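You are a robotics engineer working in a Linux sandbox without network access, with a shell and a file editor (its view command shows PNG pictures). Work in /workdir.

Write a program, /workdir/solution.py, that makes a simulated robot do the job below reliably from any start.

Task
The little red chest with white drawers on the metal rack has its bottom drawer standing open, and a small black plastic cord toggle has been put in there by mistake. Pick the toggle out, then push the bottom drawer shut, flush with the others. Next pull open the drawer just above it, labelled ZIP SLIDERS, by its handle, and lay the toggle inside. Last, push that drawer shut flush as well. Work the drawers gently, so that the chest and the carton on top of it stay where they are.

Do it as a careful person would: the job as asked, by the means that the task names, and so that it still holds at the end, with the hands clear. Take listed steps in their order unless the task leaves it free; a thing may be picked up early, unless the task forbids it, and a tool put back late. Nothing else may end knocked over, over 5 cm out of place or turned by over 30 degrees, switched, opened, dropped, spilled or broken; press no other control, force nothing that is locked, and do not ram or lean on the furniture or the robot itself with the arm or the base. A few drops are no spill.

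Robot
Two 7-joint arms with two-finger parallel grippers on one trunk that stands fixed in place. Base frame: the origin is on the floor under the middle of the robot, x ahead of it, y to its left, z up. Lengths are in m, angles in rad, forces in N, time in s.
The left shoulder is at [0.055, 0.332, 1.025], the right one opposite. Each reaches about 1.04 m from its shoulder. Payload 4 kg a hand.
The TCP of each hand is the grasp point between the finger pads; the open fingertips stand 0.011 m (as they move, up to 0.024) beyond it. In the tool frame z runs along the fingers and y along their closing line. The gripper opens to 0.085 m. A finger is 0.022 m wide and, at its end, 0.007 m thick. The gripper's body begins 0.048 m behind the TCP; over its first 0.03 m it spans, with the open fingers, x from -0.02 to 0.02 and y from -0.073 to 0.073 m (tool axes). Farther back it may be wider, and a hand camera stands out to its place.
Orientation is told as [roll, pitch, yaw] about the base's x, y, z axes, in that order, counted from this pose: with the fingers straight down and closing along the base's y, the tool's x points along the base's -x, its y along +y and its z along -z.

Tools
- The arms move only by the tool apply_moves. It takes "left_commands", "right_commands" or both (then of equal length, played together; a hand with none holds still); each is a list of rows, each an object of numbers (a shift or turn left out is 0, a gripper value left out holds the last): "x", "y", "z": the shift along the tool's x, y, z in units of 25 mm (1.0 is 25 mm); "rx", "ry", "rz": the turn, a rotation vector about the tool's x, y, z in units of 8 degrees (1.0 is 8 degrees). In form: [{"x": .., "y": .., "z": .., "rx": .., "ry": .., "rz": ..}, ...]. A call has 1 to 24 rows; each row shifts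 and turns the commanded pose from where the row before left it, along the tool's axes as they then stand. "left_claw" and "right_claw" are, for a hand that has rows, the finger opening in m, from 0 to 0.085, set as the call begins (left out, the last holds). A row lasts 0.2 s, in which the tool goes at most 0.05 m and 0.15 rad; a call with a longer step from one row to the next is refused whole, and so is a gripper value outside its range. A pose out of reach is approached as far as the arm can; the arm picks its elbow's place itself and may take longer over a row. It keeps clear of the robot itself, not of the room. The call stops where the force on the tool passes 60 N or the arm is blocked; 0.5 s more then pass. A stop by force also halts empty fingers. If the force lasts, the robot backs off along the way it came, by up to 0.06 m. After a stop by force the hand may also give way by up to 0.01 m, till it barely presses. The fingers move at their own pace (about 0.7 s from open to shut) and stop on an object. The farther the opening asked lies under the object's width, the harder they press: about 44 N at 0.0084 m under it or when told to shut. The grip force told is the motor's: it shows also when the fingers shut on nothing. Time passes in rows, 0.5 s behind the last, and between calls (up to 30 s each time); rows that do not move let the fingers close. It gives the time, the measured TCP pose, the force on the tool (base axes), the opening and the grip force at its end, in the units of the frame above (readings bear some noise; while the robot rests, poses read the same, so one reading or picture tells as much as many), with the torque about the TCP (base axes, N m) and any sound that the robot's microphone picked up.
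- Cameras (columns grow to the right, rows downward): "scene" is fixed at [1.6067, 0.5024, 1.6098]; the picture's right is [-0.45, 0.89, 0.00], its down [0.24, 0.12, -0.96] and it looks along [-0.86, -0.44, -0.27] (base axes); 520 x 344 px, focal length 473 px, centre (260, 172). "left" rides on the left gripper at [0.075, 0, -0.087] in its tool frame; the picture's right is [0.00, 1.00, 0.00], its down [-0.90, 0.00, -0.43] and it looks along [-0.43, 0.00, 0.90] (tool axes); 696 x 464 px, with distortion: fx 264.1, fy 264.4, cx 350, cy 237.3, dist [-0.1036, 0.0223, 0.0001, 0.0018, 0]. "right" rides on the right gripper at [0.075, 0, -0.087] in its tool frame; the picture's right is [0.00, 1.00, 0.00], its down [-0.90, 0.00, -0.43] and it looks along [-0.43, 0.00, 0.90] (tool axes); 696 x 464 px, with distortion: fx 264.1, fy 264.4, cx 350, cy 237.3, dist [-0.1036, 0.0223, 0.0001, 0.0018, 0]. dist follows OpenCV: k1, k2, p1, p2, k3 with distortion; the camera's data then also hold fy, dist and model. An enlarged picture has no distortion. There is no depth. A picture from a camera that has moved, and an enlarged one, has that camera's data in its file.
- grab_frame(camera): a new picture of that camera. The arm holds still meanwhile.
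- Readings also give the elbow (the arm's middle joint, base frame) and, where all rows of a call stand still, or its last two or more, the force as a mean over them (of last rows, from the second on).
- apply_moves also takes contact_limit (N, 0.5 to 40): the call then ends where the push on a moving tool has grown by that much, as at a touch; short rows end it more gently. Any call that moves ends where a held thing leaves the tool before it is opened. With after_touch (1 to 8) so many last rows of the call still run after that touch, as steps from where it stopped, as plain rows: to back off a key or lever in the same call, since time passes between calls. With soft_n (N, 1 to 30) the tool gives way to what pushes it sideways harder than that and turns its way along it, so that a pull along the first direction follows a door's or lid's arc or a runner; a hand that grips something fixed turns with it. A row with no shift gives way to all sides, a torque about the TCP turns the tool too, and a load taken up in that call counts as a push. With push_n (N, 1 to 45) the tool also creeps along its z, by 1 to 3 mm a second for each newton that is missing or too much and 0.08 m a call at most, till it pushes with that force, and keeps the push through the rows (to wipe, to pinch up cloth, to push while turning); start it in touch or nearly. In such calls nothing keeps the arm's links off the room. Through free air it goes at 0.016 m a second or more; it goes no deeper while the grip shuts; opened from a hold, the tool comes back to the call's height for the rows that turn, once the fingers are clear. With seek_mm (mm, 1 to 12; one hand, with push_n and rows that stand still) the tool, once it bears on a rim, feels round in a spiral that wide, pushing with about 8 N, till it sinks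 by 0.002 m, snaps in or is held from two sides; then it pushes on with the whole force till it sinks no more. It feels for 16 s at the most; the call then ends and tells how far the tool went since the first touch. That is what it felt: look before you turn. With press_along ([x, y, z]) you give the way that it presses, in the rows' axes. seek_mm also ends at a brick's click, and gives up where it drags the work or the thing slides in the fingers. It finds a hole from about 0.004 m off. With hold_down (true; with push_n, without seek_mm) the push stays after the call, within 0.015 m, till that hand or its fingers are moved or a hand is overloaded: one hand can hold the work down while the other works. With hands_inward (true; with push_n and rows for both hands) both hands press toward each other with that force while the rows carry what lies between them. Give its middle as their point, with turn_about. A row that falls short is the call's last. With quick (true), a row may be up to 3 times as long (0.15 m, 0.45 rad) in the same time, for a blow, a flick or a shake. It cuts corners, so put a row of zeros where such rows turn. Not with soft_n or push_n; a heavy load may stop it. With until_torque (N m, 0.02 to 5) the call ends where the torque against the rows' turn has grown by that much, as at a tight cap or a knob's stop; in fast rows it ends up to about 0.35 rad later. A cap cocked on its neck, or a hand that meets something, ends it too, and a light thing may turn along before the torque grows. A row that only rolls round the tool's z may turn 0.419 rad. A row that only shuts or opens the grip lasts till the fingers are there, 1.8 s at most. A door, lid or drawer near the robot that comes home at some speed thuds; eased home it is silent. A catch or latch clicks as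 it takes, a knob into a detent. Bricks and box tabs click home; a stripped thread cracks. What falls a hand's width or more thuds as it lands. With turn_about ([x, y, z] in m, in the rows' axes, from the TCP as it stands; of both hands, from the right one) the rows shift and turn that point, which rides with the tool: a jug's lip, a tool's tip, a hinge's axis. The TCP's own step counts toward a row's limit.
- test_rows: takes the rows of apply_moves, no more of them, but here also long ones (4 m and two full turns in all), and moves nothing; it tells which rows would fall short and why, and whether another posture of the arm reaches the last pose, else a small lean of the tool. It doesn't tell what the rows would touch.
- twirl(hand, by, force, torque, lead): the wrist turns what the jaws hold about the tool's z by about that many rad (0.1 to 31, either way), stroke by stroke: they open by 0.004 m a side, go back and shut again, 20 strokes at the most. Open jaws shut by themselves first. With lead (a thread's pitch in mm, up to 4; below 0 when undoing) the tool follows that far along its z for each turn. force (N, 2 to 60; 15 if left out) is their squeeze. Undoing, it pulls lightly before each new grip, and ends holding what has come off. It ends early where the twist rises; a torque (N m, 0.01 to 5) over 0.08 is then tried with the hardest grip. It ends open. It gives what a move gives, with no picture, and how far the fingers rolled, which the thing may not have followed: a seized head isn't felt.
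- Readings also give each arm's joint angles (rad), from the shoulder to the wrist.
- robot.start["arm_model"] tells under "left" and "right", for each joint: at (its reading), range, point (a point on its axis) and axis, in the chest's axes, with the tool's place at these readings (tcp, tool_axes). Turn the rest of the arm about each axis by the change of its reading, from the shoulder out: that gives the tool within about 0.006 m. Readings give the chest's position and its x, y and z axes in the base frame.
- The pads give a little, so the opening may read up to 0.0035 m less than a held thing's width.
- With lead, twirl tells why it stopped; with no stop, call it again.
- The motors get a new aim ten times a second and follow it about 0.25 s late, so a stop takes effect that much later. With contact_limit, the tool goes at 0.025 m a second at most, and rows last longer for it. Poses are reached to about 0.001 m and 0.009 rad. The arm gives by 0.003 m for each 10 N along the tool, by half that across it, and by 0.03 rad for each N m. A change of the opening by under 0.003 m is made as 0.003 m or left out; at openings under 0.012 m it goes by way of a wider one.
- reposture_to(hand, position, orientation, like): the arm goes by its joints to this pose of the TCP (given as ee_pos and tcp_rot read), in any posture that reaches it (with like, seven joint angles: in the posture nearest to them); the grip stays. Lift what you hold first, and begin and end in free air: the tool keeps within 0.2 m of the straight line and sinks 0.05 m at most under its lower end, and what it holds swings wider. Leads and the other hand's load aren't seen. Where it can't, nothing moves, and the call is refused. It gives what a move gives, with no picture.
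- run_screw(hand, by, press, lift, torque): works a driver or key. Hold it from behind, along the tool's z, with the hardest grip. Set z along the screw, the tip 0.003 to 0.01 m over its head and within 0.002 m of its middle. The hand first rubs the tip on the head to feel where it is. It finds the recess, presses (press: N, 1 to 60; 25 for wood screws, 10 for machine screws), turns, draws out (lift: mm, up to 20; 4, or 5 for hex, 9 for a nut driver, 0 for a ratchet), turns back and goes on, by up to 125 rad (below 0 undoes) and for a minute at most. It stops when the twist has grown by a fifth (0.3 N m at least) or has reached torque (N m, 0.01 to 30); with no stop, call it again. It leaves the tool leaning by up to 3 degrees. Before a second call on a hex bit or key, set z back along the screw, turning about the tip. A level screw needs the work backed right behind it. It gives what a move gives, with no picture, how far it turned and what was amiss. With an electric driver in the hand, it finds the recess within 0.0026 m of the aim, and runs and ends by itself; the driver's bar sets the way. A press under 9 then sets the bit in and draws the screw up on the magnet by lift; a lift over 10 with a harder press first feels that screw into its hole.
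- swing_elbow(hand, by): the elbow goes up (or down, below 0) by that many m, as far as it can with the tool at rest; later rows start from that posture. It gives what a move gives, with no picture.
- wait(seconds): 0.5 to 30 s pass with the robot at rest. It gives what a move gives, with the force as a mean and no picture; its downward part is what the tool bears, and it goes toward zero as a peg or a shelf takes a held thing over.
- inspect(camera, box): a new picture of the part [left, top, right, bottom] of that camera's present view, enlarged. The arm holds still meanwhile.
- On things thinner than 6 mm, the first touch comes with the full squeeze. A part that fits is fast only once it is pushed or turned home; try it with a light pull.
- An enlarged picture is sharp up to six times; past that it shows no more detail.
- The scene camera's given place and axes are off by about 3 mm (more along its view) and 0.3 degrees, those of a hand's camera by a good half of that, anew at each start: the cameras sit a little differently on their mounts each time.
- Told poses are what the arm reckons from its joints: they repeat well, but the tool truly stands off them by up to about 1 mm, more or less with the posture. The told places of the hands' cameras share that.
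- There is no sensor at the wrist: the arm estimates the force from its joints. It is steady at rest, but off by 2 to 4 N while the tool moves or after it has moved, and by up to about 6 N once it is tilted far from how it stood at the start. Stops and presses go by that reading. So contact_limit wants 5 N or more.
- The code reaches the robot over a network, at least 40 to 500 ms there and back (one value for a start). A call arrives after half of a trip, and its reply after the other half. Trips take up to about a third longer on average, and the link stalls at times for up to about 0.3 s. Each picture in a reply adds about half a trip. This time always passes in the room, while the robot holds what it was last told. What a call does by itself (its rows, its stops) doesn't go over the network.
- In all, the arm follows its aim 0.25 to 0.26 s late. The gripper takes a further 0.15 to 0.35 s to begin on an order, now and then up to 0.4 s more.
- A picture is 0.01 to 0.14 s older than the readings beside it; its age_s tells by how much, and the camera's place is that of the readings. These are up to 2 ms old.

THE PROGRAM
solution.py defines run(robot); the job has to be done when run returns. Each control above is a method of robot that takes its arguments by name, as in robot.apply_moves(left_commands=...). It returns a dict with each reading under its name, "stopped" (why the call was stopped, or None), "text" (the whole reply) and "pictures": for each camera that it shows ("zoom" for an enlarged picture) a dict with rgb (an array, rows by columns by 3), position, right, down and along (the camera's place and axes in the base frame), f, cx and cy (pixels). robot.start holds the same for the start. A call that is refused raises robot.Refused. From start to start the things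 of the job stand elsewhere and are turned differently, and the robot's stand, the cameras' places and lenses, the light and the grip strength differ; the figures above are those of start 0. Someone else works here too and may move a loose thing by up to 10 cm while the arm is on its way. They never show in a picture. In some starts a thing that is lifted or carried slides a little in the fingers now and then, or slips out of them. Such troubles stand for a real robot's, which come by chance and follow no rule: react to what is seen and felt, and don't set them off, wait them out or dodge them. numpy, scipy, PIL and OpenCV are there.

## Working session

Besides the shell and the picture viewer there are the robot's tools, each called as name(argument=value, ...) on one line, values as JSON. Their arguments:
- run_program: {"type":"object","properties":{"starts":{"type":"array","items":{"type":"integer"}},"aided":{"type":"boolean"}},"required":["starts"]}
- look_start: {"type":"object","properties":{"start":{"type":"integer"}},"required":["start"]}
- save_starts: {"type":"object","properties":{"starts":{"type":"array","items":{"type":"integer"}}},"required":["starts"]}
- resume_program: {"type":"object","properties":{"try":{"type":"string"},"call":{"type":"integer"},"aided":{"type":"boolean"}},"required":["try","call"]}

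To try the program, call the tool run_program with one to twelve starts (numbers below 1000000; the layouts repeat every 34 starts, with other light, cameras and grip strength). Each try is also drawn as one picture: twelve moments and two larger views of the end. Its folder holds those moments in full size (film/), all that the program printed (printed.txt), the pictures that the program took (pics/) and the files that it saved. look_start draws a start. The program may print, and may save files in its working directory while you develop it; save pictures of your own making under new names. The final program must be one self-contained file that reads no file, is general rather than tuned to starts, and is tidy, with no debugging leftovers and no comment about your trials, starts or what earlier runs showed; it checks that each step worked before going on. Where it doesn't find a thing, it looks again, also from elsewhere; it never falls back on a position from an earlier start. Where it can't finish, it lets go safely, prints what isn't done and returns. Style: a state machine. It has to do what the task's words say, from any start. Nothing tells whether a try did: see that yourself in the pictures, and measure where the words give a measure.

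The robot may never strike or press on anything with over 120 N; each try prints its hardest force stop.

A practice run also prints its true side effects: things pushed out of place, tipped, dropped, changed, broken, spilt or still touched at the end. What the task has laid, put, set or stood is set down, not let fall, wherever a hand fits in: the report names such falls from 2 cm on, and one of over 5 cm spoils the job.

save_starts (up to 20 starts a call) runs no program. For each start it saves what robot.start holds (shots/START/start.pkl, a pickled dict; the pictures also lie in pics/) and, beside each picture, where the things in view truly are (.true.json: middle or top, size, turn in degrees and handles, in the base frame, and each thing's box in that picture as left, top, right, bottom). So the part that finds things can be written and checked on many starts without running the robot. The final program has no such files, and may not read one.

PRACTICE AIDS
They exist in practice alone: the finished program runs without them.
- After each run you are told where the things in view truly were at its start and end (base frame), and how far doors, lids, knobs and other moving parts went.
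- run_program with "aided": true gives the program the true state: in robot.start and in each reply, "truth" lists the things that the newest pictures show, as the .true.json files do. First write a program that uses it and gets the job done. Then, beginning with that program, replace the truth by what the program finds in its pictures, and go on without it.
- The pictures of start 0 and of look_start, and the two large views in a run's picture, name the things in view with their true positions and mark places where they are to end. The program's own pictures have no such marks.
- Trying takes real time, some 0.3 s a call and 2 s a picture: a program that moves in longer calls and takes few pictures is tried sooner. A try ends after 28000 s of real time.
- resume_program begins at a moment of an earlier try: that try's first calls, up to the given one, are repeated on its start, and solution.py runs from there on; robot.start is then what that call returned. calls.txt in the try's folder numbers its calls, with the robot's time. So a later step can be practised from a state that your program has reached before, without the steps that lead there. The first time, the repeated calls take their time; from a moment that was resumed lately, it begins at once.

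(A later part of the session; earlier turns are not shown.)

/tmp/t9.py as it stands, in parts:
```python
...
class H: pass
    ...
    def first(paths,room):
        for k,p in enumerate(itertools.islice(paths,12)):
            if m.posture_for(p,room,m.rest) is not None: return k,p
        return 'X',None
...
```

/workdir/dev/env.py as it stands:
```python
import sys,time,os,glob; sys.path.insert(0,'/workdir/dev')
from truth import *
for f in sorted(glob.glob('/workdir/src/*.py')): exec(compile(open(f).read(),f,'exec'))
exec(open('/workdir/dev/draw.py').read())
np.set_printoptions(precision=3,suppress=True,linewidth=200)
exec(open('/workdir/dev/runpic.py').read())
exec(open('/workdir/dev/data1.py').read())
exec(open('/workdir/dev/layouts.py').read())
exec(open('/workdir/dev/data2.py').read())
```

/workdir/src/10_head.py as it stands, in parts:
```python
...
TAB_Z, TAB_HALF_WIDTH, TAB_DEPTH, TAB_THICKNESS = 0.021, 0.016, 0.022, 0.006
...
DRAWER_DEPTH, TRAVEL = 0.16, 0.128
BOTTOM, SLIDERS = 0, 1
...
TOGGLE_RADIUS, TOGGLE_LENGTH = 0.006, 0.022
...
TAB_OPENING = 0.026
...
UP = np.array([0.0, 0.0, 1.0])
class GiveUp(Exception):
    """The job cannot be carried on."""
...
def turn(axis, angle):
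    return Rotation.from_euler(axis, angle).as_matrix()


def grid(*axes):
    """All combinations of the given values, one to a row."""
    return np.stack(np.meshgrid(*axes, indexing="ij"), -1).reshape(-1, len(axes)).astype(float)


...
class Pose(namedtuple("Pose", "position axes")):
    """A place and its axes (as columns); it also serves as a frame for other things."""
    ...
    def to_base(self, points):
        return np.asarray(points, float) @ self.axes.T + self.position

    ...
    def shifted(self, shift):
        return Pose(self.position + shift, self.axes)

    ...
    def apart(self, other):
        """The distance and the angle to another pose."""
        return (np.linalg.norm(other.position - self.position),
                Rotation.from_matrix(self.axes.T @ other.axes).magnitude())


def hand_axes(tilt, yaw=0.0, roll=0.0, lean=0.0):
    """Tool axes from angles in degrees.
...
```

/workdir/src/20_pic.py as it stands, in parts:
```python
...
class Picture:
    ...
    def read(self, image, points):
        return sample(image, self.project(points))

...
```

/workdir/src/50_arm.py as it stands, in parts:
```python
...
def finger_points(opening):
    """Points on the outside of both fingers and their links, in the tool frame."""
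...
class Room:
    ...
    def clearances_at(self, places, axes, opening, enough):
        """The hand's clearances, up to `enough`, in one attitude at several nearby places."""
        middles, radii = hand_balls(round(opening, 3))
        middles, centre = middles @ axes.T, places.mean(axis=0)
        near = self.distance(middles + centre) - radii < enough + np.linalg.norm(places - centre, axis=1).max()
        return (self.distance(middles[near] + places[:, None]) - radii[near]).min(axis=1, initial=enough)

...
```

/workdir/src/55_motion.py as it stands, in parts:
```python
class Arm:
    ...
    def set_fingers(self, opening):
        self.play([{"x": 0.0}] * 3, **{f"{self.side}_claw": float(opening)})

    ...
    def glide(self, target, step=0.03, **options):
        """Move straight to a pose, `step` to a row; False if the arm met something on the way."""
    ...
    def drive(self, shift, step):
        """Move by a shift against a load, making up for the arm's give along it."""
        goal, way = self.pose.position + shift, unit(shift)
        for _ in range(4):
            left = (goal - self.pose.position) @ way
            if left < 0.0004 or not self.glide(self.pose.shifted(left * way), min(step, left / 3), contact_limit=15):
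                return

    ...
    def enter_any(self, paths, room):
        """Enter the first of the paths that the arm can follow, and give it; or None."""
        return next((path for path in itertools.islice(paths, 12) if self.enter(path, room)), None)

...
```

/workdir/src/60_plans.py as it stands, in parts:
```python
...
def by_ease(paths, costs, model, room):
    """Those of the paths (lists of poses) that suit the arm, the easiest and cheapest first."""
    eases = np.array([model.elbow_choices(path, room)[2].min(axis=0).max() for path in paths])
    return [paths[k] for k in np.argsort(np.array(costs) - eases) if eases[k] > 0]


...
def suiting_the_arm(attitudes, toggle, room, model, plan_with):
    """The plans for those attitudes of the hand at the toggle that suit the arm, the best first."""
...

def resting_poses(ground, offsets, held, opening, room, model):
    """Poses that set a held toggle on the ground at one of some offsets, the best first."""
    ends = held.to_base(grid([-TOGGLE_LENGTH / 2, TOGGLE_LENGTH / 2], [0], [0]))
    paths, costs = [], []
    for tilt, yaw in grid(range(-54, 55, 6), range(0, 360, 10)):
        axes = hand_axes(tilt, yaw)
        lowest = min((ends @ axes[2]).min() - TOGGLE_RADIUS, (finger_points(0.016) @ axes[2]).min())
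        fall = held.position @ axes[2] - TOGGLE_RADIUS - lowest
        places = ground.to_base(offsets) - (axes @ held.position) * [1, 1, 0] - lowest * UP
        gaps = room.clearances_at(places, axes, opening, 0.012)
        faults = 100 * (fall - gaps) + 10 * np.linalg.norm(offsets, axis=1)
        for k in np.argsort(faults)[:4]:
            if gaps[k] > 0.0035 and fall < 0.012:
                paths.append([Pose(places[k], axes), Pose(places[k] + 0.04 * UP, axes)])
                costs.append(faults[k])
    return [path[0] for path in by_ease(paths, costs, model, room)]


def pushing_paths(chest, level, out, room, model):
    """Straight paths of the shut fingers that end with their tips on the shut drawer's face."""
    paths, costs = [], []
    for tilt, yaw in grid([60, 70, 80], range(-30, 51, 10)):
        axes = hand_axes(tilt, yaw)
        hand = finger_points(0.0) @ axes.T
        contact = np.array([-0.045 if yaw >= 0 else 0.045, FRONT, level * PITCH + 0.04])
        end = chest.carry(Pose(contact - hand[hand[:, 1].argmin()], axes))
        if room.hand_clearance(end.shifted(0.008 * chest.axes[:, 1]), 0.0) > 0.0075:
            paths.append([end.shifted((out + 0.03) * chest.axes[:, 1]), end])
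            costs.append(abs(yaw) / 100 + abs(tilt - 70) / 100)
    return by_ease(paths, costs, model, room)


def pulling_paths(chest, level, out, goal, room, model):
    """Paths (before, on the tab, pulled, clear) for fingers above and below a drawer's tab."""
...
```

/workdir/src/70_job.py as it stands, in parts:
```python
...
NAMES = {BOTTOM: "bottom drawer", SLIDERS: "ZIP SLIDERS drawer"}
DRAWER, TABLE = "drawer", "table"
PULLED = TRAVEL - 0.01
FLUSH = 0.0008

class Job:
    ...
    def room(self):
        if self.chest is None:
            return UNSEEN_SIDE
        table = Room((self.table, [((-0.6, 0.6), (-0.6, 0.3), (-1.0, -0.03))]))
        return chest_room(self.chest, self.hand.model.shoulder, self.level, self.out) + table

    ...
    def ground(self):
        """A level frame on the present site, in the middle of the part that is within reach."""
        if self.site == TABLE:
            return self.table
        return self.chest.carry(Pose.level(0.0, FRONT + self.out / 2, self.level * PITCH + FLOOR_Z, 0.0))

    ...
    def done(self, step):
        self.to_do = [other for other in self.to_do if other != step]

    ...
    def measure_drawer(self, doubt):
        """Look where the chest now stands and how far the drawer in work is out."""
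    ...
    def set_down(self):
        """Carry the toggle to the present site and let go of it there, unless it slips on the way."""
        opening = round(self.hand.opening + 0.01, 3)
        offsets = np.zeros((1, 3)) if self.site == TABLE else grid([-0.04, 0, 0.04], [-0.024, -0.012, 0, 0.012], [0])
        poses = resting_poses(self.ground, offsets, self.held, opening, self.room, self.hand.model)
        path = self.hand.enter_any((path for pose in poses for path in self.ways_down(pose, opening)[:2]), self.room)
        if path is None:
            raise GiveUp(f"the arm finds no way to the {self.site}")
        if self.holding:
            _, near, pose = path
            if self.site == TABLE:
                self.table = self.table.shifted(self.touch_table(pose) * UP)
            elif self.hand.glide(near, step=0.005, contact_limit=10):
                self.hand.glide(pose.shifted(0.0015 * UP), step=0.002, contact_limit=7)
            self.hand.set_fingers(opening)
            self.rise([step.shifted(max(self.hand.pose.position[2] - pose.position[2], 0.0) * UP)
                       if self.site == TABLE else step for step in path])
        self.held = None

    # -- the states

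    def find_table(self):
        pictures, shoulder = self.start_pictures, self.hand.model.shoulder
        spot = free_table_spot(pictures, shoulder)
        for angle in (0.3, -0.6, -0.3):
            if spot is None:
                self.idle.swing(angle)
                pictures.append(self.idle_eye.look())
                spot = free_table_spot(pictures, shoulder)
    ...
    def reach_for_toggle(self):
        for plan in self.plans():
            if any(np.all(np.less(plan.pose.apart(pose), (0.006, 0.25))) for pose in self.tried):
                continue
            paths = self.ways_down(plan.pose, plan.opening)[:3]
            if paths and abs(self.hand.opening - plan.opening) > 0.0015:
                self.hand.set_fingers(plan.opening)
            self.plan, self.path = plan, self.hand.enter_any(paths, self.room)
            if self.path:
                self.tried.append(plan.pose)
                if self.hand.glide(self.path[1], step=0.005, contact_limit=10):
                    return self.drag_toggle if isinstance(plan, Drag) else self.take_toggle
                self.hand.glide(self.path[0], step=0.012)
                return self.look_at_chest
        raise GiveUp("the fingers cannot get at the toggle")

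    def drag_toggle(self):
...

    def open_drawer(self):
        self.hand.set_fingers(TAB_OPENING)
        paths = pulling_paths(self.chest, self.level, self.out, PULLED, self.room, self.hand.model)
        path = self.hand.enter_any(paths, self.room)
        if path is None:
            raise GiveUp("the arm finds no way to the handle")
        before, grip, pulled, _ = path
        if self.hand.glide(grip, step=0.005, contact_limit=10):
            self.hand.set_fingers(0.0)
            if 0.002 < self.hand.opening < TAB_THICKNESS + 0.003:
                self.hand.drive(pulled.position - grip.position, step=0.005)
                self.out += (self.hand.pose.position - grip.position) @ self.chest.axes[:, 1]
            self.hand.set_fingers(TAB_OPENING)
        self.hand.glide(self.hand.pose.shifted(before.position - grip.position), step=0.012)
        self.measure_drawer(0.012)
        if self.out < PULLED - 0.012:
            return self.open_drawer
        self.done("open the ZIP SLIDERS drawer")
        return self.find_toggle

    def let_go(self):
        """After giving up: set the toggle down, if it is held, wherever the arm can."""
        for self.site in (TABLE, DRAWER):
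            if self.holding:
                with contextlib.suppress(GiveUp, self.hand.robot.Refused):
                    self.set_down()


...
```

```bash
cd /workdir; for f in runs/024_*/log.txt runs/020_*/log.txt; do echo "== $f"; grep -E "plan|shut to|touch|toggle #" $f | cut -c1-130; done | head -230
```

```text
== runs/024_start28/log.txt
find_toggle #15 t=27
  toggle #21 drawer [-0.2, -58.6] 26 err [-0.9, -0.5, 0.6] -1 tilt 0
reach_for_toggle #21 t=32
  plan tilt 52 az -14 xz 0.8 yz 0.0 open 0.000 gap 3.5 stroke [0.2, 45.0] eye [1.6, 0.1, -2.4]
drag_toggle #24 t=44
find_toggle #38 t=63
  toggle #44 drawer [65.3, -3.0] 26 err [0.1, -0.6, 0.3] -0 tilt 0
reach_for_toggle #44 t=68
  plan tilt 30 az 56 xz -0.0 yz 0.5 open 0.000 gap 8.5 stroke [-45.0, 2.0] eye [1.3, 0.1, -2.1]
drag_toggle #52 t=96
find_toggle #70 t=126
  toggle #74 drawer [19.3, -1.3] 27 err [0.2, -0.5, 0.7] 1 tilt 0
reach_for_toggle #74 t=131
  plan tilt 28 az 27 xz -0.5 yz 0.0 open 0.036 gap 11.0 firm True eye [1.6, 0.1, -2.6]
take_toggle #82 t=153
  shut to 22.0
lay_toggle #86 t=159
  touch 7.3 table z 0.7500
find_toggle #100 t=187
  toggle #109 table [-0.9, 0.6] 179 err [-2.5, 0.6, 0.3] -0 tilt 0
  shut to 6.1
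find_toggle #153 t=278
  toggle #160 table [-0.6, -0.6] 179 err [-2.3, -0.5, 0.3] -0 tilt 0
reach_for_toggle #160 t=288
  plan tilt 12 az -1 xz -0.2 yz 0.0 open 0.036 gap 32.4 firm True eye [1.6, 0.1, -2.5]
take_toggle #168 t=310
  touch -2.9 table z 0.7573
  shut to 22.0
lay_toggle #174 t=322
find_toggle #183 t=345
  toggle #192 drawer [-0.6, -2.9] 14 err [0.5, -0.3, 0.7] 0 tilt 0
== runs/024_start36/log.txt
find_toggle #12 t=19
  toggle #16 drawer [35.3, -45.1] 62 err [0.7, 0.2, -0.8] 0 tilt 0
reach_for_toggle #16 t=23
  plan tilt 36 az -8 xz -0.6 yz 0.0 open 0.033 gap 3.9 firm True eye [1.2, 0.7, 1.1]
take_toggle #24 t=45
find_toggle #28 t=52
  toggle #38 drawer [55.5, 3.5] 62 err [1.4, 0.3, -1.1] 1 tilt 0
reach_for_toggle #38 t=70
  plan tilt 12 az 52 xz -0.2 yz 0.0 open 0.038 gap 4.8 firm True eye [1.0, 0.7, 1.3]
take_toggle #48 t=100
  shut to 23.7
lay_toggle #52 t=107
  touch 6.5 table z 0.7500
find_toggle #60 t=130
  toggle #68 table [0.8, 0.5] 157 err [-0.1, -0.3, -0.5] 0 tilt 0
  shut to 6.0
find_toggle #109 t=220
  toggle #116 table [0.8, 0.8] 157 err [-0.2, -0.0, -0.5] 0 tilt 0
reach_for_toggle #116 t=232
  plan tilt 28 az -23 xz 0.5 yz 0.0 open 0.036 gap 32.3 firm True eye [1.1, 0.7, 1.3]
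take_toggle #120 t=244
  touch -2.0 table z 0.7565
  shut to 22.1
lay_toggle #126 t=256
find_toggle #135 t=280
  toggle #139 drawer [0.0, -1.8] 10 err [0.4, -0.5, -0.4] -0 tilt 0
== runs/024_start37/log.txt
find_toggle #12 t=19
  toggle #16 drawer [-51.2, 27.8] 100 err [0.1, 0.5, 0.0] -0 tilt 0
reach_for_toggle #16 t=24
  plan tilt 4 az 10 xz -0.1 yz 0.0 open 0.026 gap 4.0 firm True eye [-0.1, 0.9, 1.0]
take_toggle #25 t=48
find_toggle #29 t=55
  toggle #38 drawer [3.9, -31.7] 100 err [-0.3, -0.3, -0.1] -0 tilt 0
reach_for_toggle #38 t=72
  plan tilt 44 az 10 xz -0.7 yz 0.0 open 0.026 gap 13.3 firm True eye [-0.1, 0.9, 1.1]
take_toggle #46 t=94
  shut to 12.0
lay_toggle #50 t=102
  touch 6.5 table z 0.7500
find_toggle #60 t=131
  toggle #67 table [-1.3, -0.6] 133 err [-1.3, -0.5, -0.5] -0 tilt 0
  shut to 6.1
find_toggle #110 t=226
  toggle #118 table [-1.5, -0.4] 133 err [-1.6, -0.4, -0.5] -0 tilt 0
reach_for_toggle #118 t=246
  plan tilt 28 az -47 xz -0.5 yz 0.0 open 0.036 gap 32.3 firm True eye [-0.0, 0.9, 1.1]
take_toggle #124 t=264
  touch -1.3 table z 0.7565
  shut to 22.1
lay_toggle #130 t=276
find_toggle #138 t=299
  toggle #148 drawer [-3.1, 0.1] 10 err [-0.9, -0.0, -0.2] -0 tilt 0
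== runs/024_start40/log.txt
find_toggle #16 t=33
  toggle #20 drawer [-44.6, 30.0] 88 err [0.0, 0.2, -1.3] 0 tilt 0
reach_for_toggle #20 t=39
  plan tilt 12 az -2 xz -0.2 yz 0.0 open 0.026 gap 5.6 firm True eye [-3.0, -1.1, -1.4]
take_toggle #28 t=62
find_toggle #32 t=70
  toggle #41 drawer [21.3, 19.6] 94 err [-0.1, -1.0, -1.3] 7 tilt 0
reach_for_toggle #41 t=88
  plan tilt 20 az 4 xz -0.3 yz 0.0 open 0.026 gap 12.8 firm True eye [-3.0, -1.1, -1.3]
take_toggle #49 t=112
  shut to 12.1
lay_toggle #53 t=120
  touch 4.6 table z 0.7500
find_toggle #60 t=140
== runs/024_start41/log.txt
find_toggle #14 t=20
  toggle #18 drawer [68.1, 9.7] 134 err [-1.2, -0.9, -0.4] 0 tilt 0
reach_for_toggle #18 t=24
  plan tilt 12 az 44 xz -0.2 yz 0.0 open 0.020 gap 4.5 firm True eye [0.7, 0.4, -2.9]
take_toggle #27 t=48
  shut to 12.1
lay_toggle #31 t=54
  touch 5.6 table z 0.7500
find_toggle #39 t=74
  toggle #48 table [-0.8, 2.1] 90 err [-2.3, 2.4, -1.4] 0 tilt 0
  shut to 5.9
find_toggle #91 t=162
  toggle #98 table [-0.2, 0.3] 90 err [-1.7, 0.7, -1.4] 0 tilt 0
reach_for_toggle #98 t=173
  plan tilt 60 az 0 xz 0.9 yz 0.0 open 0.026 gap 31.5 firm True eye [0.7, 0.4, -2.8]
take_toggle #102 t=186
  touch -1.5 table z 0.7556
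  shut to 12.1
lay_toggle #108 t=199
find_toggle #119 t=236
  toggle #123 drawer [1.4, -14.3] 90 err [-0.8, -0.9, -0.6] -0 tilt 0
== runs/024_start43/log.txt
find_toggle #12 t=21
  toggle #16 drawer [-28.1, -8.1] 168 err [-0.6, -0.4, -0.4] 0 tilt 0
reach_for_toggle #16 t=26
  plan tilt 44 az -12 xz -0.7 yz 0.0 open 0.036 gap 9.7 firm True eye [-0.5, 0.3, -5.2]
take_toggle #24 t=50
  shut to 22.0
lay_toggle #28 t=58
  touch 7.4 table z 0.7500
find_toggle #39 t=89
  toggle #47 table [-1.7, 2.0] 13 err [-2.5, 1.5, 0.4] 0 tilt 0
  shut to 5.9
find_toggle #88 t=190
  toggle #96 table [-1.3, 1.5] 13 err [-2.1, 1.0, 0.4] 0 tilt 0
reach_for_toggle #96 t=212
  plan tilt 20 az 13 xz -0.3 yz 0.0 open 0.036 gap 32.3 firm True eye [-0.4, 0.3, -5.3]
take_toggle #106 t=240
  touch -3.4 table z 0.7574
  shut to 22.0
lay_toggle #112 t=254
find_toggle #120 t=283
== runs/024_start44/log.txt
find_toggle #20 t=39
  toggle #24 drawer [-38.0, 27.4] 159 err [0.7, 0.6, -0.6] -0 tilt 0
reach_for_toggle #24 t=43
  plan tilt 12 az -11 xz -0.2 yz 0.0 open 0.038 gap 7.1 firm True eye [0.9, 0.7, -0.4]
take_toggle #32 t=62
  shut to 22.6
lay_toggle #36 t=69
  touch 6.2 table z 0.7500
find_toggle #55 t=96
  toggle #63 table [1.2, 2.6] 152 err [0.9, 1.0, -0.8] -0 tilt 0
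  shut to 5.9
find_toggle #104 t=180
  toggle #111 table [1.1, 2.4] 152 err [0.9, 0.9, -0.8] -0 tilt 0
reach_for_toggle #111 t=190
  plan tilt 20 az -28 xz 0.3 yz 0.0 open 0.036 gap 32.3 firm True eye [0.9, 0.7, -0.5]
take_toggle #114 t=201
  touch -1.7 table z 0.7562
  shut to 21.8
lay_toggle #120 t=212
find_toggle #128 t=233
  toggle #132 drawer [0.4, -14.9] 10 err [-0.0, 0.6, -0.9] 1 tilt 0
== runs/024_start45/log.txt
find_toggle #15 t=26
  toggle #19 drawer [70.2, 14.6] 56 err [0.0, -1.5, -0.4] -0 tilt 0
reach_for_toggle #19 t=30
  plan tilt 20 az 16 xz 0.0 yz -0.3 open 0.000 gap 6.6 stroke [-44.1, -9.1] eye [-2.6, -0.1, -1.1]
drag_toggle #24 t=50
find_toggle #39 t=70
  toggle #43 drawer [25.0, 3.4] 56 err [-0.0, -1.9, -0.8] -0 tilt 0
reach_for_toggle #43 t=75
  plan tilt 20 az 46 xz -0.3 yz 0.0 open 0.038 gap 3.9 firm True eye [-2.6, -0.1, -1.0]
take_toggle #52 t=97
  shut to 22.1
lay_toggle #56 t=104
  touch 6.5 table z 0.7500
find_toggle #65 t=126
  toggle #73 table [-2.7, 1.0] 49 err [-1.2, 1.0, -0.5] 1 tilt 0
  shut to 6.0
find_toggle #115 t=213
  toggle #123 table [-3.0, 1.8] 49 err [-1.6, 1.8, -0.5] 0 tilt 0
reach_for_toggle #123 t=234
  plan tilt 20 az 49 xz -0.3 yz 0.0 open 0.036 gap 32.3 firm True eye [-2.6, -0.1, -1.0]
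take_toggle #132 t=256
  touch -2.9 table z 0.7565
  shut to 22.1
lay_toggle #138 t=268
find_toggle #150 t=302
  toggle #159 drawer [1.1, -13.4] 21 err [0.2, -1.8, -1.2] -0 tilt 0
== runs/024_start46/log.txt
find_toggle #12 t=20
  toggle #16 drawer [-56.3, -16.7] 74 err [1.5, 0.6, -0.1] 1 tilt 0
reach_for_toggle #16 t=25
  plan tilt 12 az -16 xz -0.2 yz 0.0 open 0.026 gap 4.5 firm True eye [-2.2, 0.0, 1.5]
take_toggle #24 t=47
  shut to 11.8
lay_toggle #28 t=54
  touch 7.2 table z 0.7500
find_toggle #40 t=92
  toggle #47 table [-0.3, -2.3] 106 err [-0.1, -0.8, 0.2] -0 tilt 0
  shut to 5.9
find_toggle #90 t=187
  toggle #98 table [-1.1, -0.3] 106 err [-0.8, 1.2, 0.2] -0 tilt 0
reach_for_toggle #98 t=201
  plan tilt 60 az 16 xz 0.9 yz 0.0 open 0.026 gap 31.5 firm True eye [-2.1, 0.0, 1.5]
take_toggle #105 t=226
  touch -0.7 table z 0.7572
  shut to 11.8
lay_toggle #111 t=240
find_toggle #124 t=279
  toggle #128 drawer [-1.8, -15.8] 90 err [1.1, 0.7, 0.4] -0 tilt 0
== runs/024_start47/log.txt
find_toggle #17 t=29
  toggle #21 drawer [-48.3, 36.1] 70 err [-0.3, 0.7, 0.6] 0 tilt 0
reach_for_toggle #21 t=33
  plan tilt 4 az -10 xz -0.1 yz 0.0 open 0.030 gap 5.1 firm True eye [0.9, 0.2, -2.8]
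take_toggle #29 t=53
  shut to 11.9
lay_toggle #33 t=59
  touch 7.1 table z 0.7500
find_toggle #44 t=88
  toggle #52 table [-0.1, 0.4] 101 err [0.5, -0.5, 0.1] 0 tilt 0
  shut to 5.9
find_toggle #94 t=173
  toggle #102 table [-0.0, 0.6] 101 err [0.5, -0.3, 0.1] 0 tilt 0
reach_for_toggle #102 t=191
```

View /workdir/runs/024_start43/film.png

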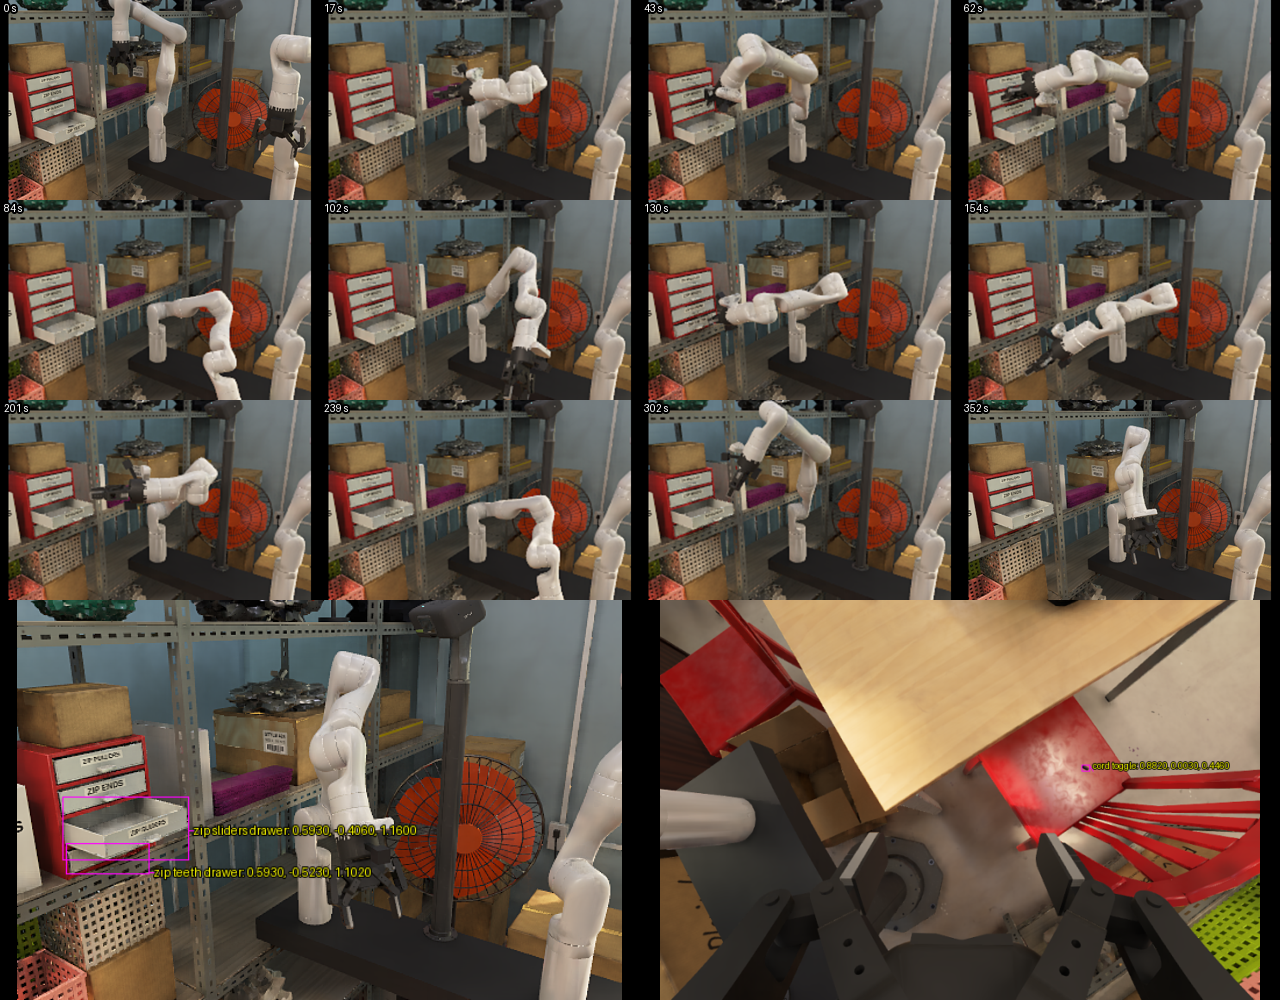

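```bash
cd /workdir; sed -n 100,122p runs/024_start43/calls.txt | cut -c1-260; sed -n 10,22p runs/010_start0/printed.txt | cut -c1-200; sed -n 34,40p runs/010_start0/calls.txt | cut -c1-250
```

```text
100 223.2 s reposture_to
101 225.8 s reposture_to
102 228.3 s reposture_to
103 230.9 s reposture_to
104 233.5 s reposture_to
105 239.2 s apply_moves
106 240.3 s apply_moves
107 241.6 s apply_moves
108 246.2 s apply_moves
109 247.4 s apply_moves
110 249.5 s apply_moves
111 251.0 s apply_moves
112 253.9 s apply_moves
113 264.4 s reposture_to
114 267.1 s reposture_to
115 269.9 s reposture_to
116 272.6 s reposture_to
117 275.3 s reposture_to
118 278.1 s reposture_to
119 280.8 s reposture_to
120 283.4 s reposture_to
121 285.9 s apply_moves
122 288.1 s reposture_to
  toggle none at [88.0, 64.5, 6.0] true [-30.9, 145.9, 7.6]
  toggle none at [-64.0, 65.5, 6.0] true [-30.9, 145.9, 7.6]
  toggle [-30.2, 147.4] 136 err [0.7, 1.6, -1.6] 0 tilt 0
take_toggle #22 t=40
  grasp tilt 10 az 36 lean 0 camz -0.2 open 0.032 firm 1 gap 8.2 [ 0.2  0.4  0.4  0.9 -0.   1.7  2.3] eye [-0.8, -1.0, 2.9]
  toggle [-28.6, 144.0] 136 err [2.3, -1.9, -1.6] 0 tilt 0
  shut to 0.0
    stop#38 stopped in row 3 (right hand): the held thing left the tool; the commanded pose is now the [0.5, 0.2, -2.0]
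lose_toggle #39 t=83
find_toggle #39 t=83
  toggle [-59.2, 86.7] 134 err [0.1, -0.4, -1.6] 0 tilt 0
take_toggle #50 t=107
  grasp tilt 52 az -17 lean 10 camz 0.8 open 0.041 firm 0 gap 2.5 [ 0.7  0.7  0.9  0.9  0.3  1.9 -1.4] eye [0.4, -0.5, 3.4]
34 71.5 s inspect
35 75.2 s apply_moves
36 77.6 s apply_moves
37 79.7 s apply_moves
38 81.3 s apply_moves
39 83.4 s apply_moves
40 85.8 s apply_moves
```

```bash
cd /workdir; grep -h -m1 "  out " runs/024_*/log.txt runs/020_*/log.txt; tail -22 runs/024_start8/log.txt | cut -c1-170; cat /tmp/t10.py; cat dev/layouts.py
```

```text
  out 117.6 expected 128.0 true 0.12 
  out 118.8 expected 128.0 true 0.12 
  out 118.4 expected 128.0 true 0.12 
  out 120.1 expected 128.0 true 0.12 
  out 118.5 expected 128.0 true 0.12 
  out 119.0 expected 128.0 true 0.12 
  out 118.6 expected 128.0 true 0.12 
  out 119.2 expected 128.0 true 0.12 
  out 118.6 expected 128.0 true 0.12 
  out 119.1 expected 128.0 true 0.12 
  out 118.3 expected 128.0 true 0.12 
  out 118.4 expected 128.0 true 0.12 
  out 118.1 expected 128.0 true 0.12 
  out 118.9 expected 128.0 true 0.12 
  out 117.6 expected 128.0 true 0.12 
  out 117.7 expected 128.0 true 0.12 
  out 118.2 expected 128.0 true 0.12 
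  out 118.6 expected 128.0 true 0.12 
  search 3.53 err [-4.8, -1.3, 0.0] yaw 2.20
  chest share 0.79 err [-1.1, -0.0, 1.6] yaw -0.27
look_at_chest #9 t=15
  chest share 0.98 err [-0.7, 0.2, 0.6] yaw -0.27
  out 118.4 expected 128.0 true 0.12 
find_toggle #12 t=18
  rim err [-1.0, 0.9, -1.1] yaw -0.33
  toggle #16 drawer [-59.3, -49.3] 175 err [-1.3, -0.8, -1.1] -0 tilt 0
reach_for_toggle #16 t=22
  plan tilt 38 az 5 xz -0.6 yz -0.0 open 0.000 gap 5.8 stroke [34.6, 28.7] eye [4.2, 0.8, -0.9]
drag_toggle #23 t=44
  pressed to [-0.8, -0.2, -4.7] F [1.4 0.9 1.5] #30
  drive 45.0 F [1.4 0.4 0.7]
look_at_chest #34 t=61
    repost#36 1.9s off 0.09
      from [-2.49 -0.83 -2.14  0.55  0.2   1.72  1.42] like [-2.37 -0.89 -2.05  0.57  0.35  1.56  1.02] got [-2.35 -0.9  -1.96  0.57  0.28  1.56  1.04]
  chest share 0.97 err [-1.0, 0.0, 0.6] yaw -0.33
  out 118.3 expected 118.4 true 0.12 
find_toggle #43 t=76
  rim err [-0.9, 1.3, -0.8] yaw -0.32
  toggle #47 drawer [16.4, -66.4] 175 err [-1.5, -1.0, -0.8] -1 tilt 0
reach_for_toggle #47 t=81
exec(open('/workdir/dev/env.py').read())
cases=[(i,(u,v,a)) for i in (8,28) for v in (78,72) for u,a in ((16,175),(0,90),(-30,40),(50,130),(-70,0))]
for i,(u,v,a) in cases[int(sys.argv[1])::2]:
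    s,ch,m,out=layout(i); t0=time.time()
    room=chest_room(ch,m.shoulder,0,out); tg=togpose(ch,u,v,a); line='%2d %s'%(i,(u,v,a))
    def ok(L):
        for k,g in enumerate(L[:25]):
            for path in ways_down(g.pose,g.opening,room,m,0.05)[:3]:
                if m.posture_for(path,room,m.rest) is not None: return k,g
        return len(L),None
    for k in range(5):
        n,g=ok([g for g in toggle_grasps(tg,room,m) if g.firm])
        if g: line+=' | %d pinch %.1f'%(n,1000*room.hand_clearance(g.pose,g.opening)); break
        n,d=ok(toggle_drags(tg,ch.to_base((0,0.145,0.019)),room,m))
        if not d: line+=' | NO DRAG %d'%n; break
        z=ch.axes.T@d.pose.axes[:,2]
        line+=' | %d drag t%.0f az%.0f xz%.1f gap %.1f %s'%(n,np.degrees(np.arccos(-z[2])),np.degrees(np.arctan2(z[0],-z[1])),d.pose.axes[2,0],1000*room.hand_clearance(d.pose,0),(1000*d.stroke@ch.axes).round()[:2])
        tg=tg.shifted(d.stroke)
    print(line,'%.0fs'%(time.time()-t0),flush=True)
def layout(i):
    s,T,c,A=load(i); ch=true_chest(i); m=Kinematics(s,'right')
    t=T.get('cord toggle')
    return s,ch,m,T['zip teeth drawer']['now']
TOG={0:(-31,143,136),1:(19,87,45),2:(35,101,62),3:(-51,174,100),4:(-28,164,85),5:(76,185,144),6:(-43,172,87),7:(68,155,133),8:(-59,97,175),9:(-28,138,168),10:(-38,173,159),11:(70,160,56),12:(-56,129,73),13:(-48,181,70),14:(-16,130,107),15:(76,138,152),16:(-29,187,1),17:(-50,152,68),18:(-68,147,124),19:(74,195,179),20:(36,136,38),21:(-7,92,24),22:(70,166,10),23:(-68,125,173),24:(33,139,37),25:(-67,187,28),26:(-51,190,127),27:(-71,153,37),28:(0,88,27),29:(82,157,87),30:(47,98,123),31:(-72,91,106),32:(-38,96,38),33:(-35,148,44)}
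def togpose(ch,u,v,a): return ch.carry(Pose.level(u/1000,v/1000,FLOOR_Z+TOGGLE_RADIUS,np.radians(a)))
def descr(ch,g,room):
    z=ch.axes.T@g.pose.axes[:,2]
    return 'tilt %.0f az %.0f lean %.0f camz %.1f open %.3f firm %d gap %.1f worth %.1f'%(np.degrees(np.arccos(-z[2])),np.degrees(np.arctan2(z[0],-z[1])),np.degrees(g.pose.axes[2,1]),g.pose.axes[2,0],g.opening,g.firm,1000*room.hand_clearance(g.pose,g.opening),g.worth)
```

```bash
cd /workdir; for d in runs/01[0-9]_* runs/02[04]_*; do f=$d/log.txt; [ -f $f ] || f=$d/printed.txt; echo "$d: $(grep -E '^  toggle (#|\[)' $f | grep -v table | sed -E 's/.*(\[[-0-9., ]+\]) ([0-9]+) err.*/\1 \2/' | head -4 | tr '\n' '|')"; done | grep '|'
```

```text
runs/010_start0: [-30.2, 147.4] 136|[-28.6, 144.0] 136|[-59.2, 86.7] 134|[-59.1, 86.7] 134|
runs/012_start20: [36.7, 138.8] 37|[38.5, 135.5] 25|[36.5, 138.1] 37|[38.0, 136.8] 25|
runs/012_start4: [-27.1, 167.0] 85|[-27.6, 165.0] 84|[-1.3, 2.3] 85|
runs/016_start21: [-6.9, 89.3] 24|
runs/016_start23: [-68.4, 124.3] 173|[-36.2, 130.6] 173|[-0.7, 0.8] 150|[-0.6, 0.7] 150|
runs/016_start32: [-38.1, 94.7] 38|[26.1, 88.3] 36|
runs/016_start5: [76.5, 183.1] 137|[53.3, 180.5] 144|[28.1, 171.8] 144|[-6.5, 1.1] 169|
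runs/020_start1: [19.1, -58.8] 45|[2.7, -15.6] 52|[-51.4, -67.6] 52|[-43.0, -65.2] 52|
runs/020_start21: [-6.8, -54.1] 24|[-2.8, -9.0] 24|[-22.6, -57.4] 24|[-6.3, -14.4] 24|
runs/020_start28: [-0.1, -58.7] 26|[-0.6, -11.9] 27|
runs/020_start31: [-72.2, -55.6] 106|[-47.1, -16.1] 106|[-0.8, -4.6] 106|
runs/020_start32: [-38.0, -49.8] 38|[-10.5, -13.1] 38|[-0.8, -0.8] 54|
runs/020_start8: [-59.4, -49.0] 175|[-23.7, -18.9] 175|
runs/024_start28: [-0.2, -58.6] 26|[65.3, -3.0] 26|[19.3, -1.3] 27|[-0.6, -2.9] 14|
runs/024_start36: [35.3, -45.1] 62|[55.5, 3.5] 62|[0.0, -1.8] 10|
runs/024_start37: [-51.2, 27.8] 100|[3.9, -31.7] 100|[-3.1, 0.1] 10|
runs/024_start40: [-44.6, 30.0] 88|[21.3, 19.6] 94|
runs/024_start41: [68.1, 9.7] 134|[1.4, -14.3] 90|
runs/024_start43: [-28.1, -8.1] 168|
runs/024_start44: [-38.0, 27.4] 159|[0.4, -14.9] 10|
runs/024_start45: [70.2, 14.6] 56|[25.0, 3.4] 56|[1.1, -13.4] 21|
runs/024_start46: [-56.3, -16.7] 74|[-1.8, -15.8] 90|
runs/024_start47: [-48.3, 36.1] 70|[0.4, -1.4] 16|
runs/024_start48: [-15.8, -16.5] 107|[1.5, -2.2] 91|
runs/024_start8: [-59.3, -49.3] 175|[16.4, -66.4] 175|
```

```bash
cd /workdir; grep -v repost runs/020_start1/log.txt | grep -v "from \[" | cut -c1-150 | sed -n 8,60p
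```

```text
  out 118.1 expected 128.0 true 0.12 
find_toggle #15 t=32
  rim err [0.3, 2.3, -0.3] yaw -0.10
  toggle #19 drawer [19.1, -58.8] 45 err [0.3, 0.5, -0.3] 0 tilt 0
reach_for_toggle #19 t=38
  plan tilt 52 az -5 xz 0.8 yz 0.0 open 0.000 gap 3.5 stroke [-13.9, 42.8] eye [-2.1, 1.0, 4.2]
drag_toggle #22 t=52
  pressed to [-1.1, -0.2, 0.4] F [-0.6 -1.5  4.4] #27
  drive 45.0 F [ 0.2 -4.5  4. ]
    short#30 [-0.3, 1.4, -2.6] 0.005 [-2.52 -0.86 -2.17  0.87  0.22  1.65 -1.51]
look_at_chest #32 t=71
  chest share 1.00 err [0.4, 0.1, -1.4] yaw -0.10
  out 118.2 expected 118.1 true 0.1201 
find_toggle #35 t=73
  rim err [0.0, 2.5, -0.5] yaw -0.07
  toggle #39 drawer [2.7, -15.6] 52 err [-0.3, -0.0, -0.5] 7 tilt 0
reach_for_toggle #39 t=80
  plan tilt 28 az 42 xz -0.5 yz 0.0 open 0.038 gap 7.6 firm True eye [-2.1, 1.0, 4.2]
take_toggle #48 t=105
find_toggle #52 t=113
  rim err [0.3, 2.2, -0.4] yaw -0.06
  toggle none #62 at [88.0, 6.1, 6.0] true [-51.3, -67.4, 6.4]
  toggle #63 drawer [-51.4, -67.6] 52 err [-0.1, -0.3, -0.4] 7 tilt 0
reach_for_toggle #63 t=134
  plan tilt 56 az 2 xz 0.0 yz -0.8 open 0.000 gap 5.6 stroke [7.8, 1.8] eye [-2.1, 1.0, 4.2]
drag_toggle #68 t=153
  pressed to [-0.6, 0.4, -1.4] F [-0.1 -2.7  5.4] #74
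  drive 8.0 F [-2.4 -1.8  5.1]
    short#77 [0.2, 0.6, -2.3] 0.004 [-2.23 -1.09 -1.38  1.31 -0.32  1.31 -2.58]
look_at_chest #79 t=168
  chest share 1.00 err [0.3, 0.1, -1.3] yaw -0.06
  out 118.4 expected 118.2 true 0.1201 
find_toggle #84 t=175
  rim err [0.1, 2.2, -0.7] yaw -0.04
  toggle #88 drawer [-43.0, -65.2] 52 err [-0.8, 0.2, -0.7] 7 tilt 0
reach_for_toggle #88 t=181
  plan tilt 52 az 2 xz 0.8 yz 0.0 open 0.000 gap 3.5 stroke [24.8, 37.6] eye [-2.1, 1.0, 4.2]
drag_toggle #91 t=197
  pressed to [0.4, 0.7, 0.9] F [ 0.2 -1.3  3.2] #94
    short#95 [-1.2, -1.9, -0.2] 0.007 [-2.28 -0.96 -1.64  1.13 -0.13  1.42 -1.2 ]
  drive 45.0 F [-0.2 -4.5  3. ]
    short#97 [0.8, 1.4, -2.9] 0.007 [-2.28 -0.96 -1.64  1.12 -0.13  1.43 -1.2 ]
look_at_chest #99 t=214
  chest share 1.00 err [0.3, -0.1, -1.4] yaw -0.04
  out 118.5 expected 118.4 true 0.1202 
find_toggle #102 t=216
  rim err [-0.0, 2.2, -0.4] yaw -0.07
  toggle #106 drawer [-17.8, -26.5] 52 err [-0.8, -0.0, -0.4] 7 tilt 0
reach_for_toggle #106 t=222
  plan tilt 44 az 42 xz 0.7 yz 0.0 open 0.038 gap 5.1 firm True eye [-2.1, 1.0, 4.2]
take_toggle #109 t=233
  shut to 22.1
lay_toggle #113 t=241
```

```bash
cd /workdir; cp -r src /tmp/src_before; python - <<'E'
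import re
def sub(f,a,b):
    s=open(f).read(); assert s.count(a)==1,(f,a,s.count(a)); open(f,'w').write(s.replace(a,b))
J='src/70_job.py'; P='src/60_plans.py'
sub(J,'''PULLED = TRAVEL - 0.01
''','''WELL_OUT, FULLY_OUT = TRAVEL - 0.01, TRAVEL - 0.003     # both short of the drawer's stop
''')
s=open(J).read()
a=s.index('    def open_drawer(self):'); b=s.index('    def let_go(self):')
s=s[:a]+'''    def open_drawer(self):
        self.pull(WELL_OUT)
        if self.out < WELL_OUT - 0.012:
            return self.open_drawer
        self.done("open the ZIP SLIDERS drawer")
        return self.find_toggle

    def open_wider(self):
        """Bring a toggle that lies far back in the drawer within the fingers' reach."""
        self.pull(FULLY_OUT)
        return self.find_toggle

'''+s[b:]
open(J,'w').write(s)
sub(J,'''    # -- the states
''','''    def pull(self, goal):
        """Pull the drawer in work out by its handle, and look how far it came."""
        self.hand.set_fingers(TAB_OPENING)
        paths = pulling_paths(self.chest, self.level, self.out, goal, self.room, self.hand.model)
        path = self.hand.enter_any(paths, self.room)
        if path is None:
            raise GiveUp(f"the arm finds no way to the handle of the {NAMES[self.level]}")
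        before, grip, pulled, _ = path
        if self.hand.glide(grip, step=0.005, contact_limit=10):
            self.hand.set_fingers(0.0)
            if 0.002 < self.hand.opening < TAB_THICKNESS + 0.003:
                self.hand.drive(pulled.position - grip.position, step=0.005)
                self.out += (self.hand.pose.position - grip.position) @ self.chest.axes[:, 1]
            self.hand.set_fingers(TAB_OPENING)
        self.hand.glide(self.hand.pose.shifted(before.position - grip.position), step=0.012)
        self.measure_drawer(0.012)

    # -- the states
''')
sub(J,'''        raise GiveUp("the fingers cannot get at the toggle")
''','''        if self.site == DRAWER and self.out < FULLY_OUT - 0.003:
            return self.open_wider
        raise GiveUp("the fingers cannot get at the toggle")
''')
sub(J,'''opening, self.room, self.hand.model)
        path = self.hand.enter_any((path''','''opening, self.room, self.hand)
        path = self.hand.enter_any((path''')
s=open(P).read()
a=s.index('def resting_poses('); b=s.index('def pushing_paths(')
s=s[:a]+'''def resting_poses(ground, offsets, held, opening, room, hand):
    """Poses that set a held toggle on the ground at one of some offsets, the best first."""
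    (x0, y0, _), (x1, y1, _) = (pose.position - hand.model.shoulder for pose in (hand.pose, ground))
    swung = Pose(ground.position, turn("z", np.arctan2(y1, x1) - np.arctan2(y0, x0)) @ hand.pose.axes)
    attitudes = [hand_axes(*angles) for angles in grid(range(-54, 55, 6), range(0, 360, 10))]
    ends = held.to_base(grid([-TOGGLE_LENGTH / 2, TOGGLE_LENGTH / 2], [0], [0]))
    paths, costs = [], []
    for pose, _ in suiting_the_arm(attitudes, ground.position + TOGGLE_RADIUS * UP, room, hand.model):
        axes = pose.axes
        lowest = min((ends @ axes[2]).min() - TOGGLE_RADIUS, (finger_points(0.016) @ axes[2]).min())
        fall = held.position @ axes[2] - TOGGLE_RADIUS - lowest
        places = ground.to_base(offsets) - (axes @ held.position) * [1, 1, 0] - lowest * UP
        gaps = room.clearances_at(places, axes, opening, 0.012)
        faults = 100 * (fall - gaps) + 10 * np.linalg.norm(offsets, axis=1) + 0.4 * swung.apart(pose)[1]
        for k in np.argsort(faults)[:2]:
            if gaps[k] > 0.0035 and fall < 0.012:
                paths.append([Pose(places[k], axes), Pose(places[k] + 0.04 * UP, axes)])
                costs.append(faults[k])
    return [path[0] for path in by_ease(paths, costs, hand.model, room)]


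'''+s[b:]
open(P,'w').write(s)
E
cat /tmp/t12.py | head -20; cat dev/data2.py dev/runpic.py
```

```text
exec(open('/workdir/dev/env.py').read())
new=Picture.darkness
old=lambda self:-np.log(cv2.GaussianBlur(self.rgb.max(axis=2), (0, 0), 0.6) + 12)
fe=fit_edges
def fit_edges(*a,**k):
    global SH
    r=fe(*a,**k); SH=r[1]; return r
for run in RUNS2:
    P,t=runinfo(run); line=run[4:].ljust(8)
    c,_=fit_chest(P[2],t.shifted(np.array([0.002,0.002,0])),range(1,4),0.012,0.2)
    c=Pose(c.to_base((0,FRONT,0))-FRONT*t.axes[:,1],t.axes); c,sh=fit_chest(P[2],c,range(1,4),0.002,0.0001)
    for d in (old,new):
        Picture.darkness=d
        o=drawer_out(P[3],c,0,TRAVEL,0.015)
        r=fit_rim(P[4],c,0,o or 0.12)
        line+=' | out %s rim %.2f %s'%(o and round(1000*o,1),SH,cerr(t,r).round(1))
    print(line)
P,t=runinfo('024_start40'); p=[q for q in P if q.name=='091_right'][0]
ray=p.camera.axes@np.array([(352-p.centre[0])/p.focal[0],(136-p.centre[1])/p.focal[1],1]); x=p.camera.position+ray*(0.762-p.camera.position[2])/ray[2]
g=Pose.level(x[0],x[1],0.756,0)
import re
def runinfo(run):
    """pictures of a run in order, corrected by the logged eye shift"""
    log=open(f'/workdir/runs/{run}/log.txt').read(); m=re.findall(r'eye \[(.*?)\]',log)
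    sh=np.array([float(x) for x in m[0].split(',')])/1000
    P=[]
    for f in sorted(glob.glob(f'/workdir/runs/{run}/pics/*.png'))[3:]:
        p=runpic(run,os.path.basename(f)[:-4]); p.name=os.path.basename(f)[:-4]
        if 'right' in p.name: hand=p.camera.axes@CAMERA_MOUNT.axes.T
        p.camera=p.camera.shifted(hand@sh); P.append(p)
    return P,true_chest(int(run.split('start')[1]))
RUNS2=[os.path.basename(f) for f in sorted(glob.glob('/workdir/runs/02[04]_*'))]
import json,cv2,numpy as np
def runpic(run,name,shift=None):
    d=json.load(open(f'/workdir/runs/{run}/pics/{name}.json')); d['rgb']=cv2.imread(f'/workdir/runs/{run}/pics/{name}.png')[...,::-1].copy()
    return Picture(d)
def true_chest(i):
    s,T,c,A=load(i%34); c=c.copy(); c[2]=1.08
    return Pose(c,A)
def show_edges(p,pose,edges,image,reach=4,scale=2,contrast=0.12):
    im=cv2.resize(p.rgb.astype(np.uint8),None,fx=scale,fy=scale,interpolation=cv2.INTER_CUBIC)
    px=p.project(pose.to_base(edges[:,0])); f,n=seek_edges(p,image,pose,edges,reach,contrast)
    for a,b in zip(px,f):
        if np.isfinite(a[0]): cv2.circle(im,tuple(np.int32(((a+.5)*scale-.5)*16)),16,(0,255,0),-1,cv2.LINE_AA,4)
        if np.isfinite(b[0]): cv2.circle(im,tuple(np.int32(((b+.5)*scale-.5)*16)),16,(0,255,255),-1,cv2.LINE_AA,4)
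    return im
def excess(p):
    r,g,b=cv2.split(p.rgb); e=cv2.GaussianBlur(np.maximum(r-np.maximum(g,b),0),(0,0),0.6); return e/max(np.percentile(e,99),30)
```

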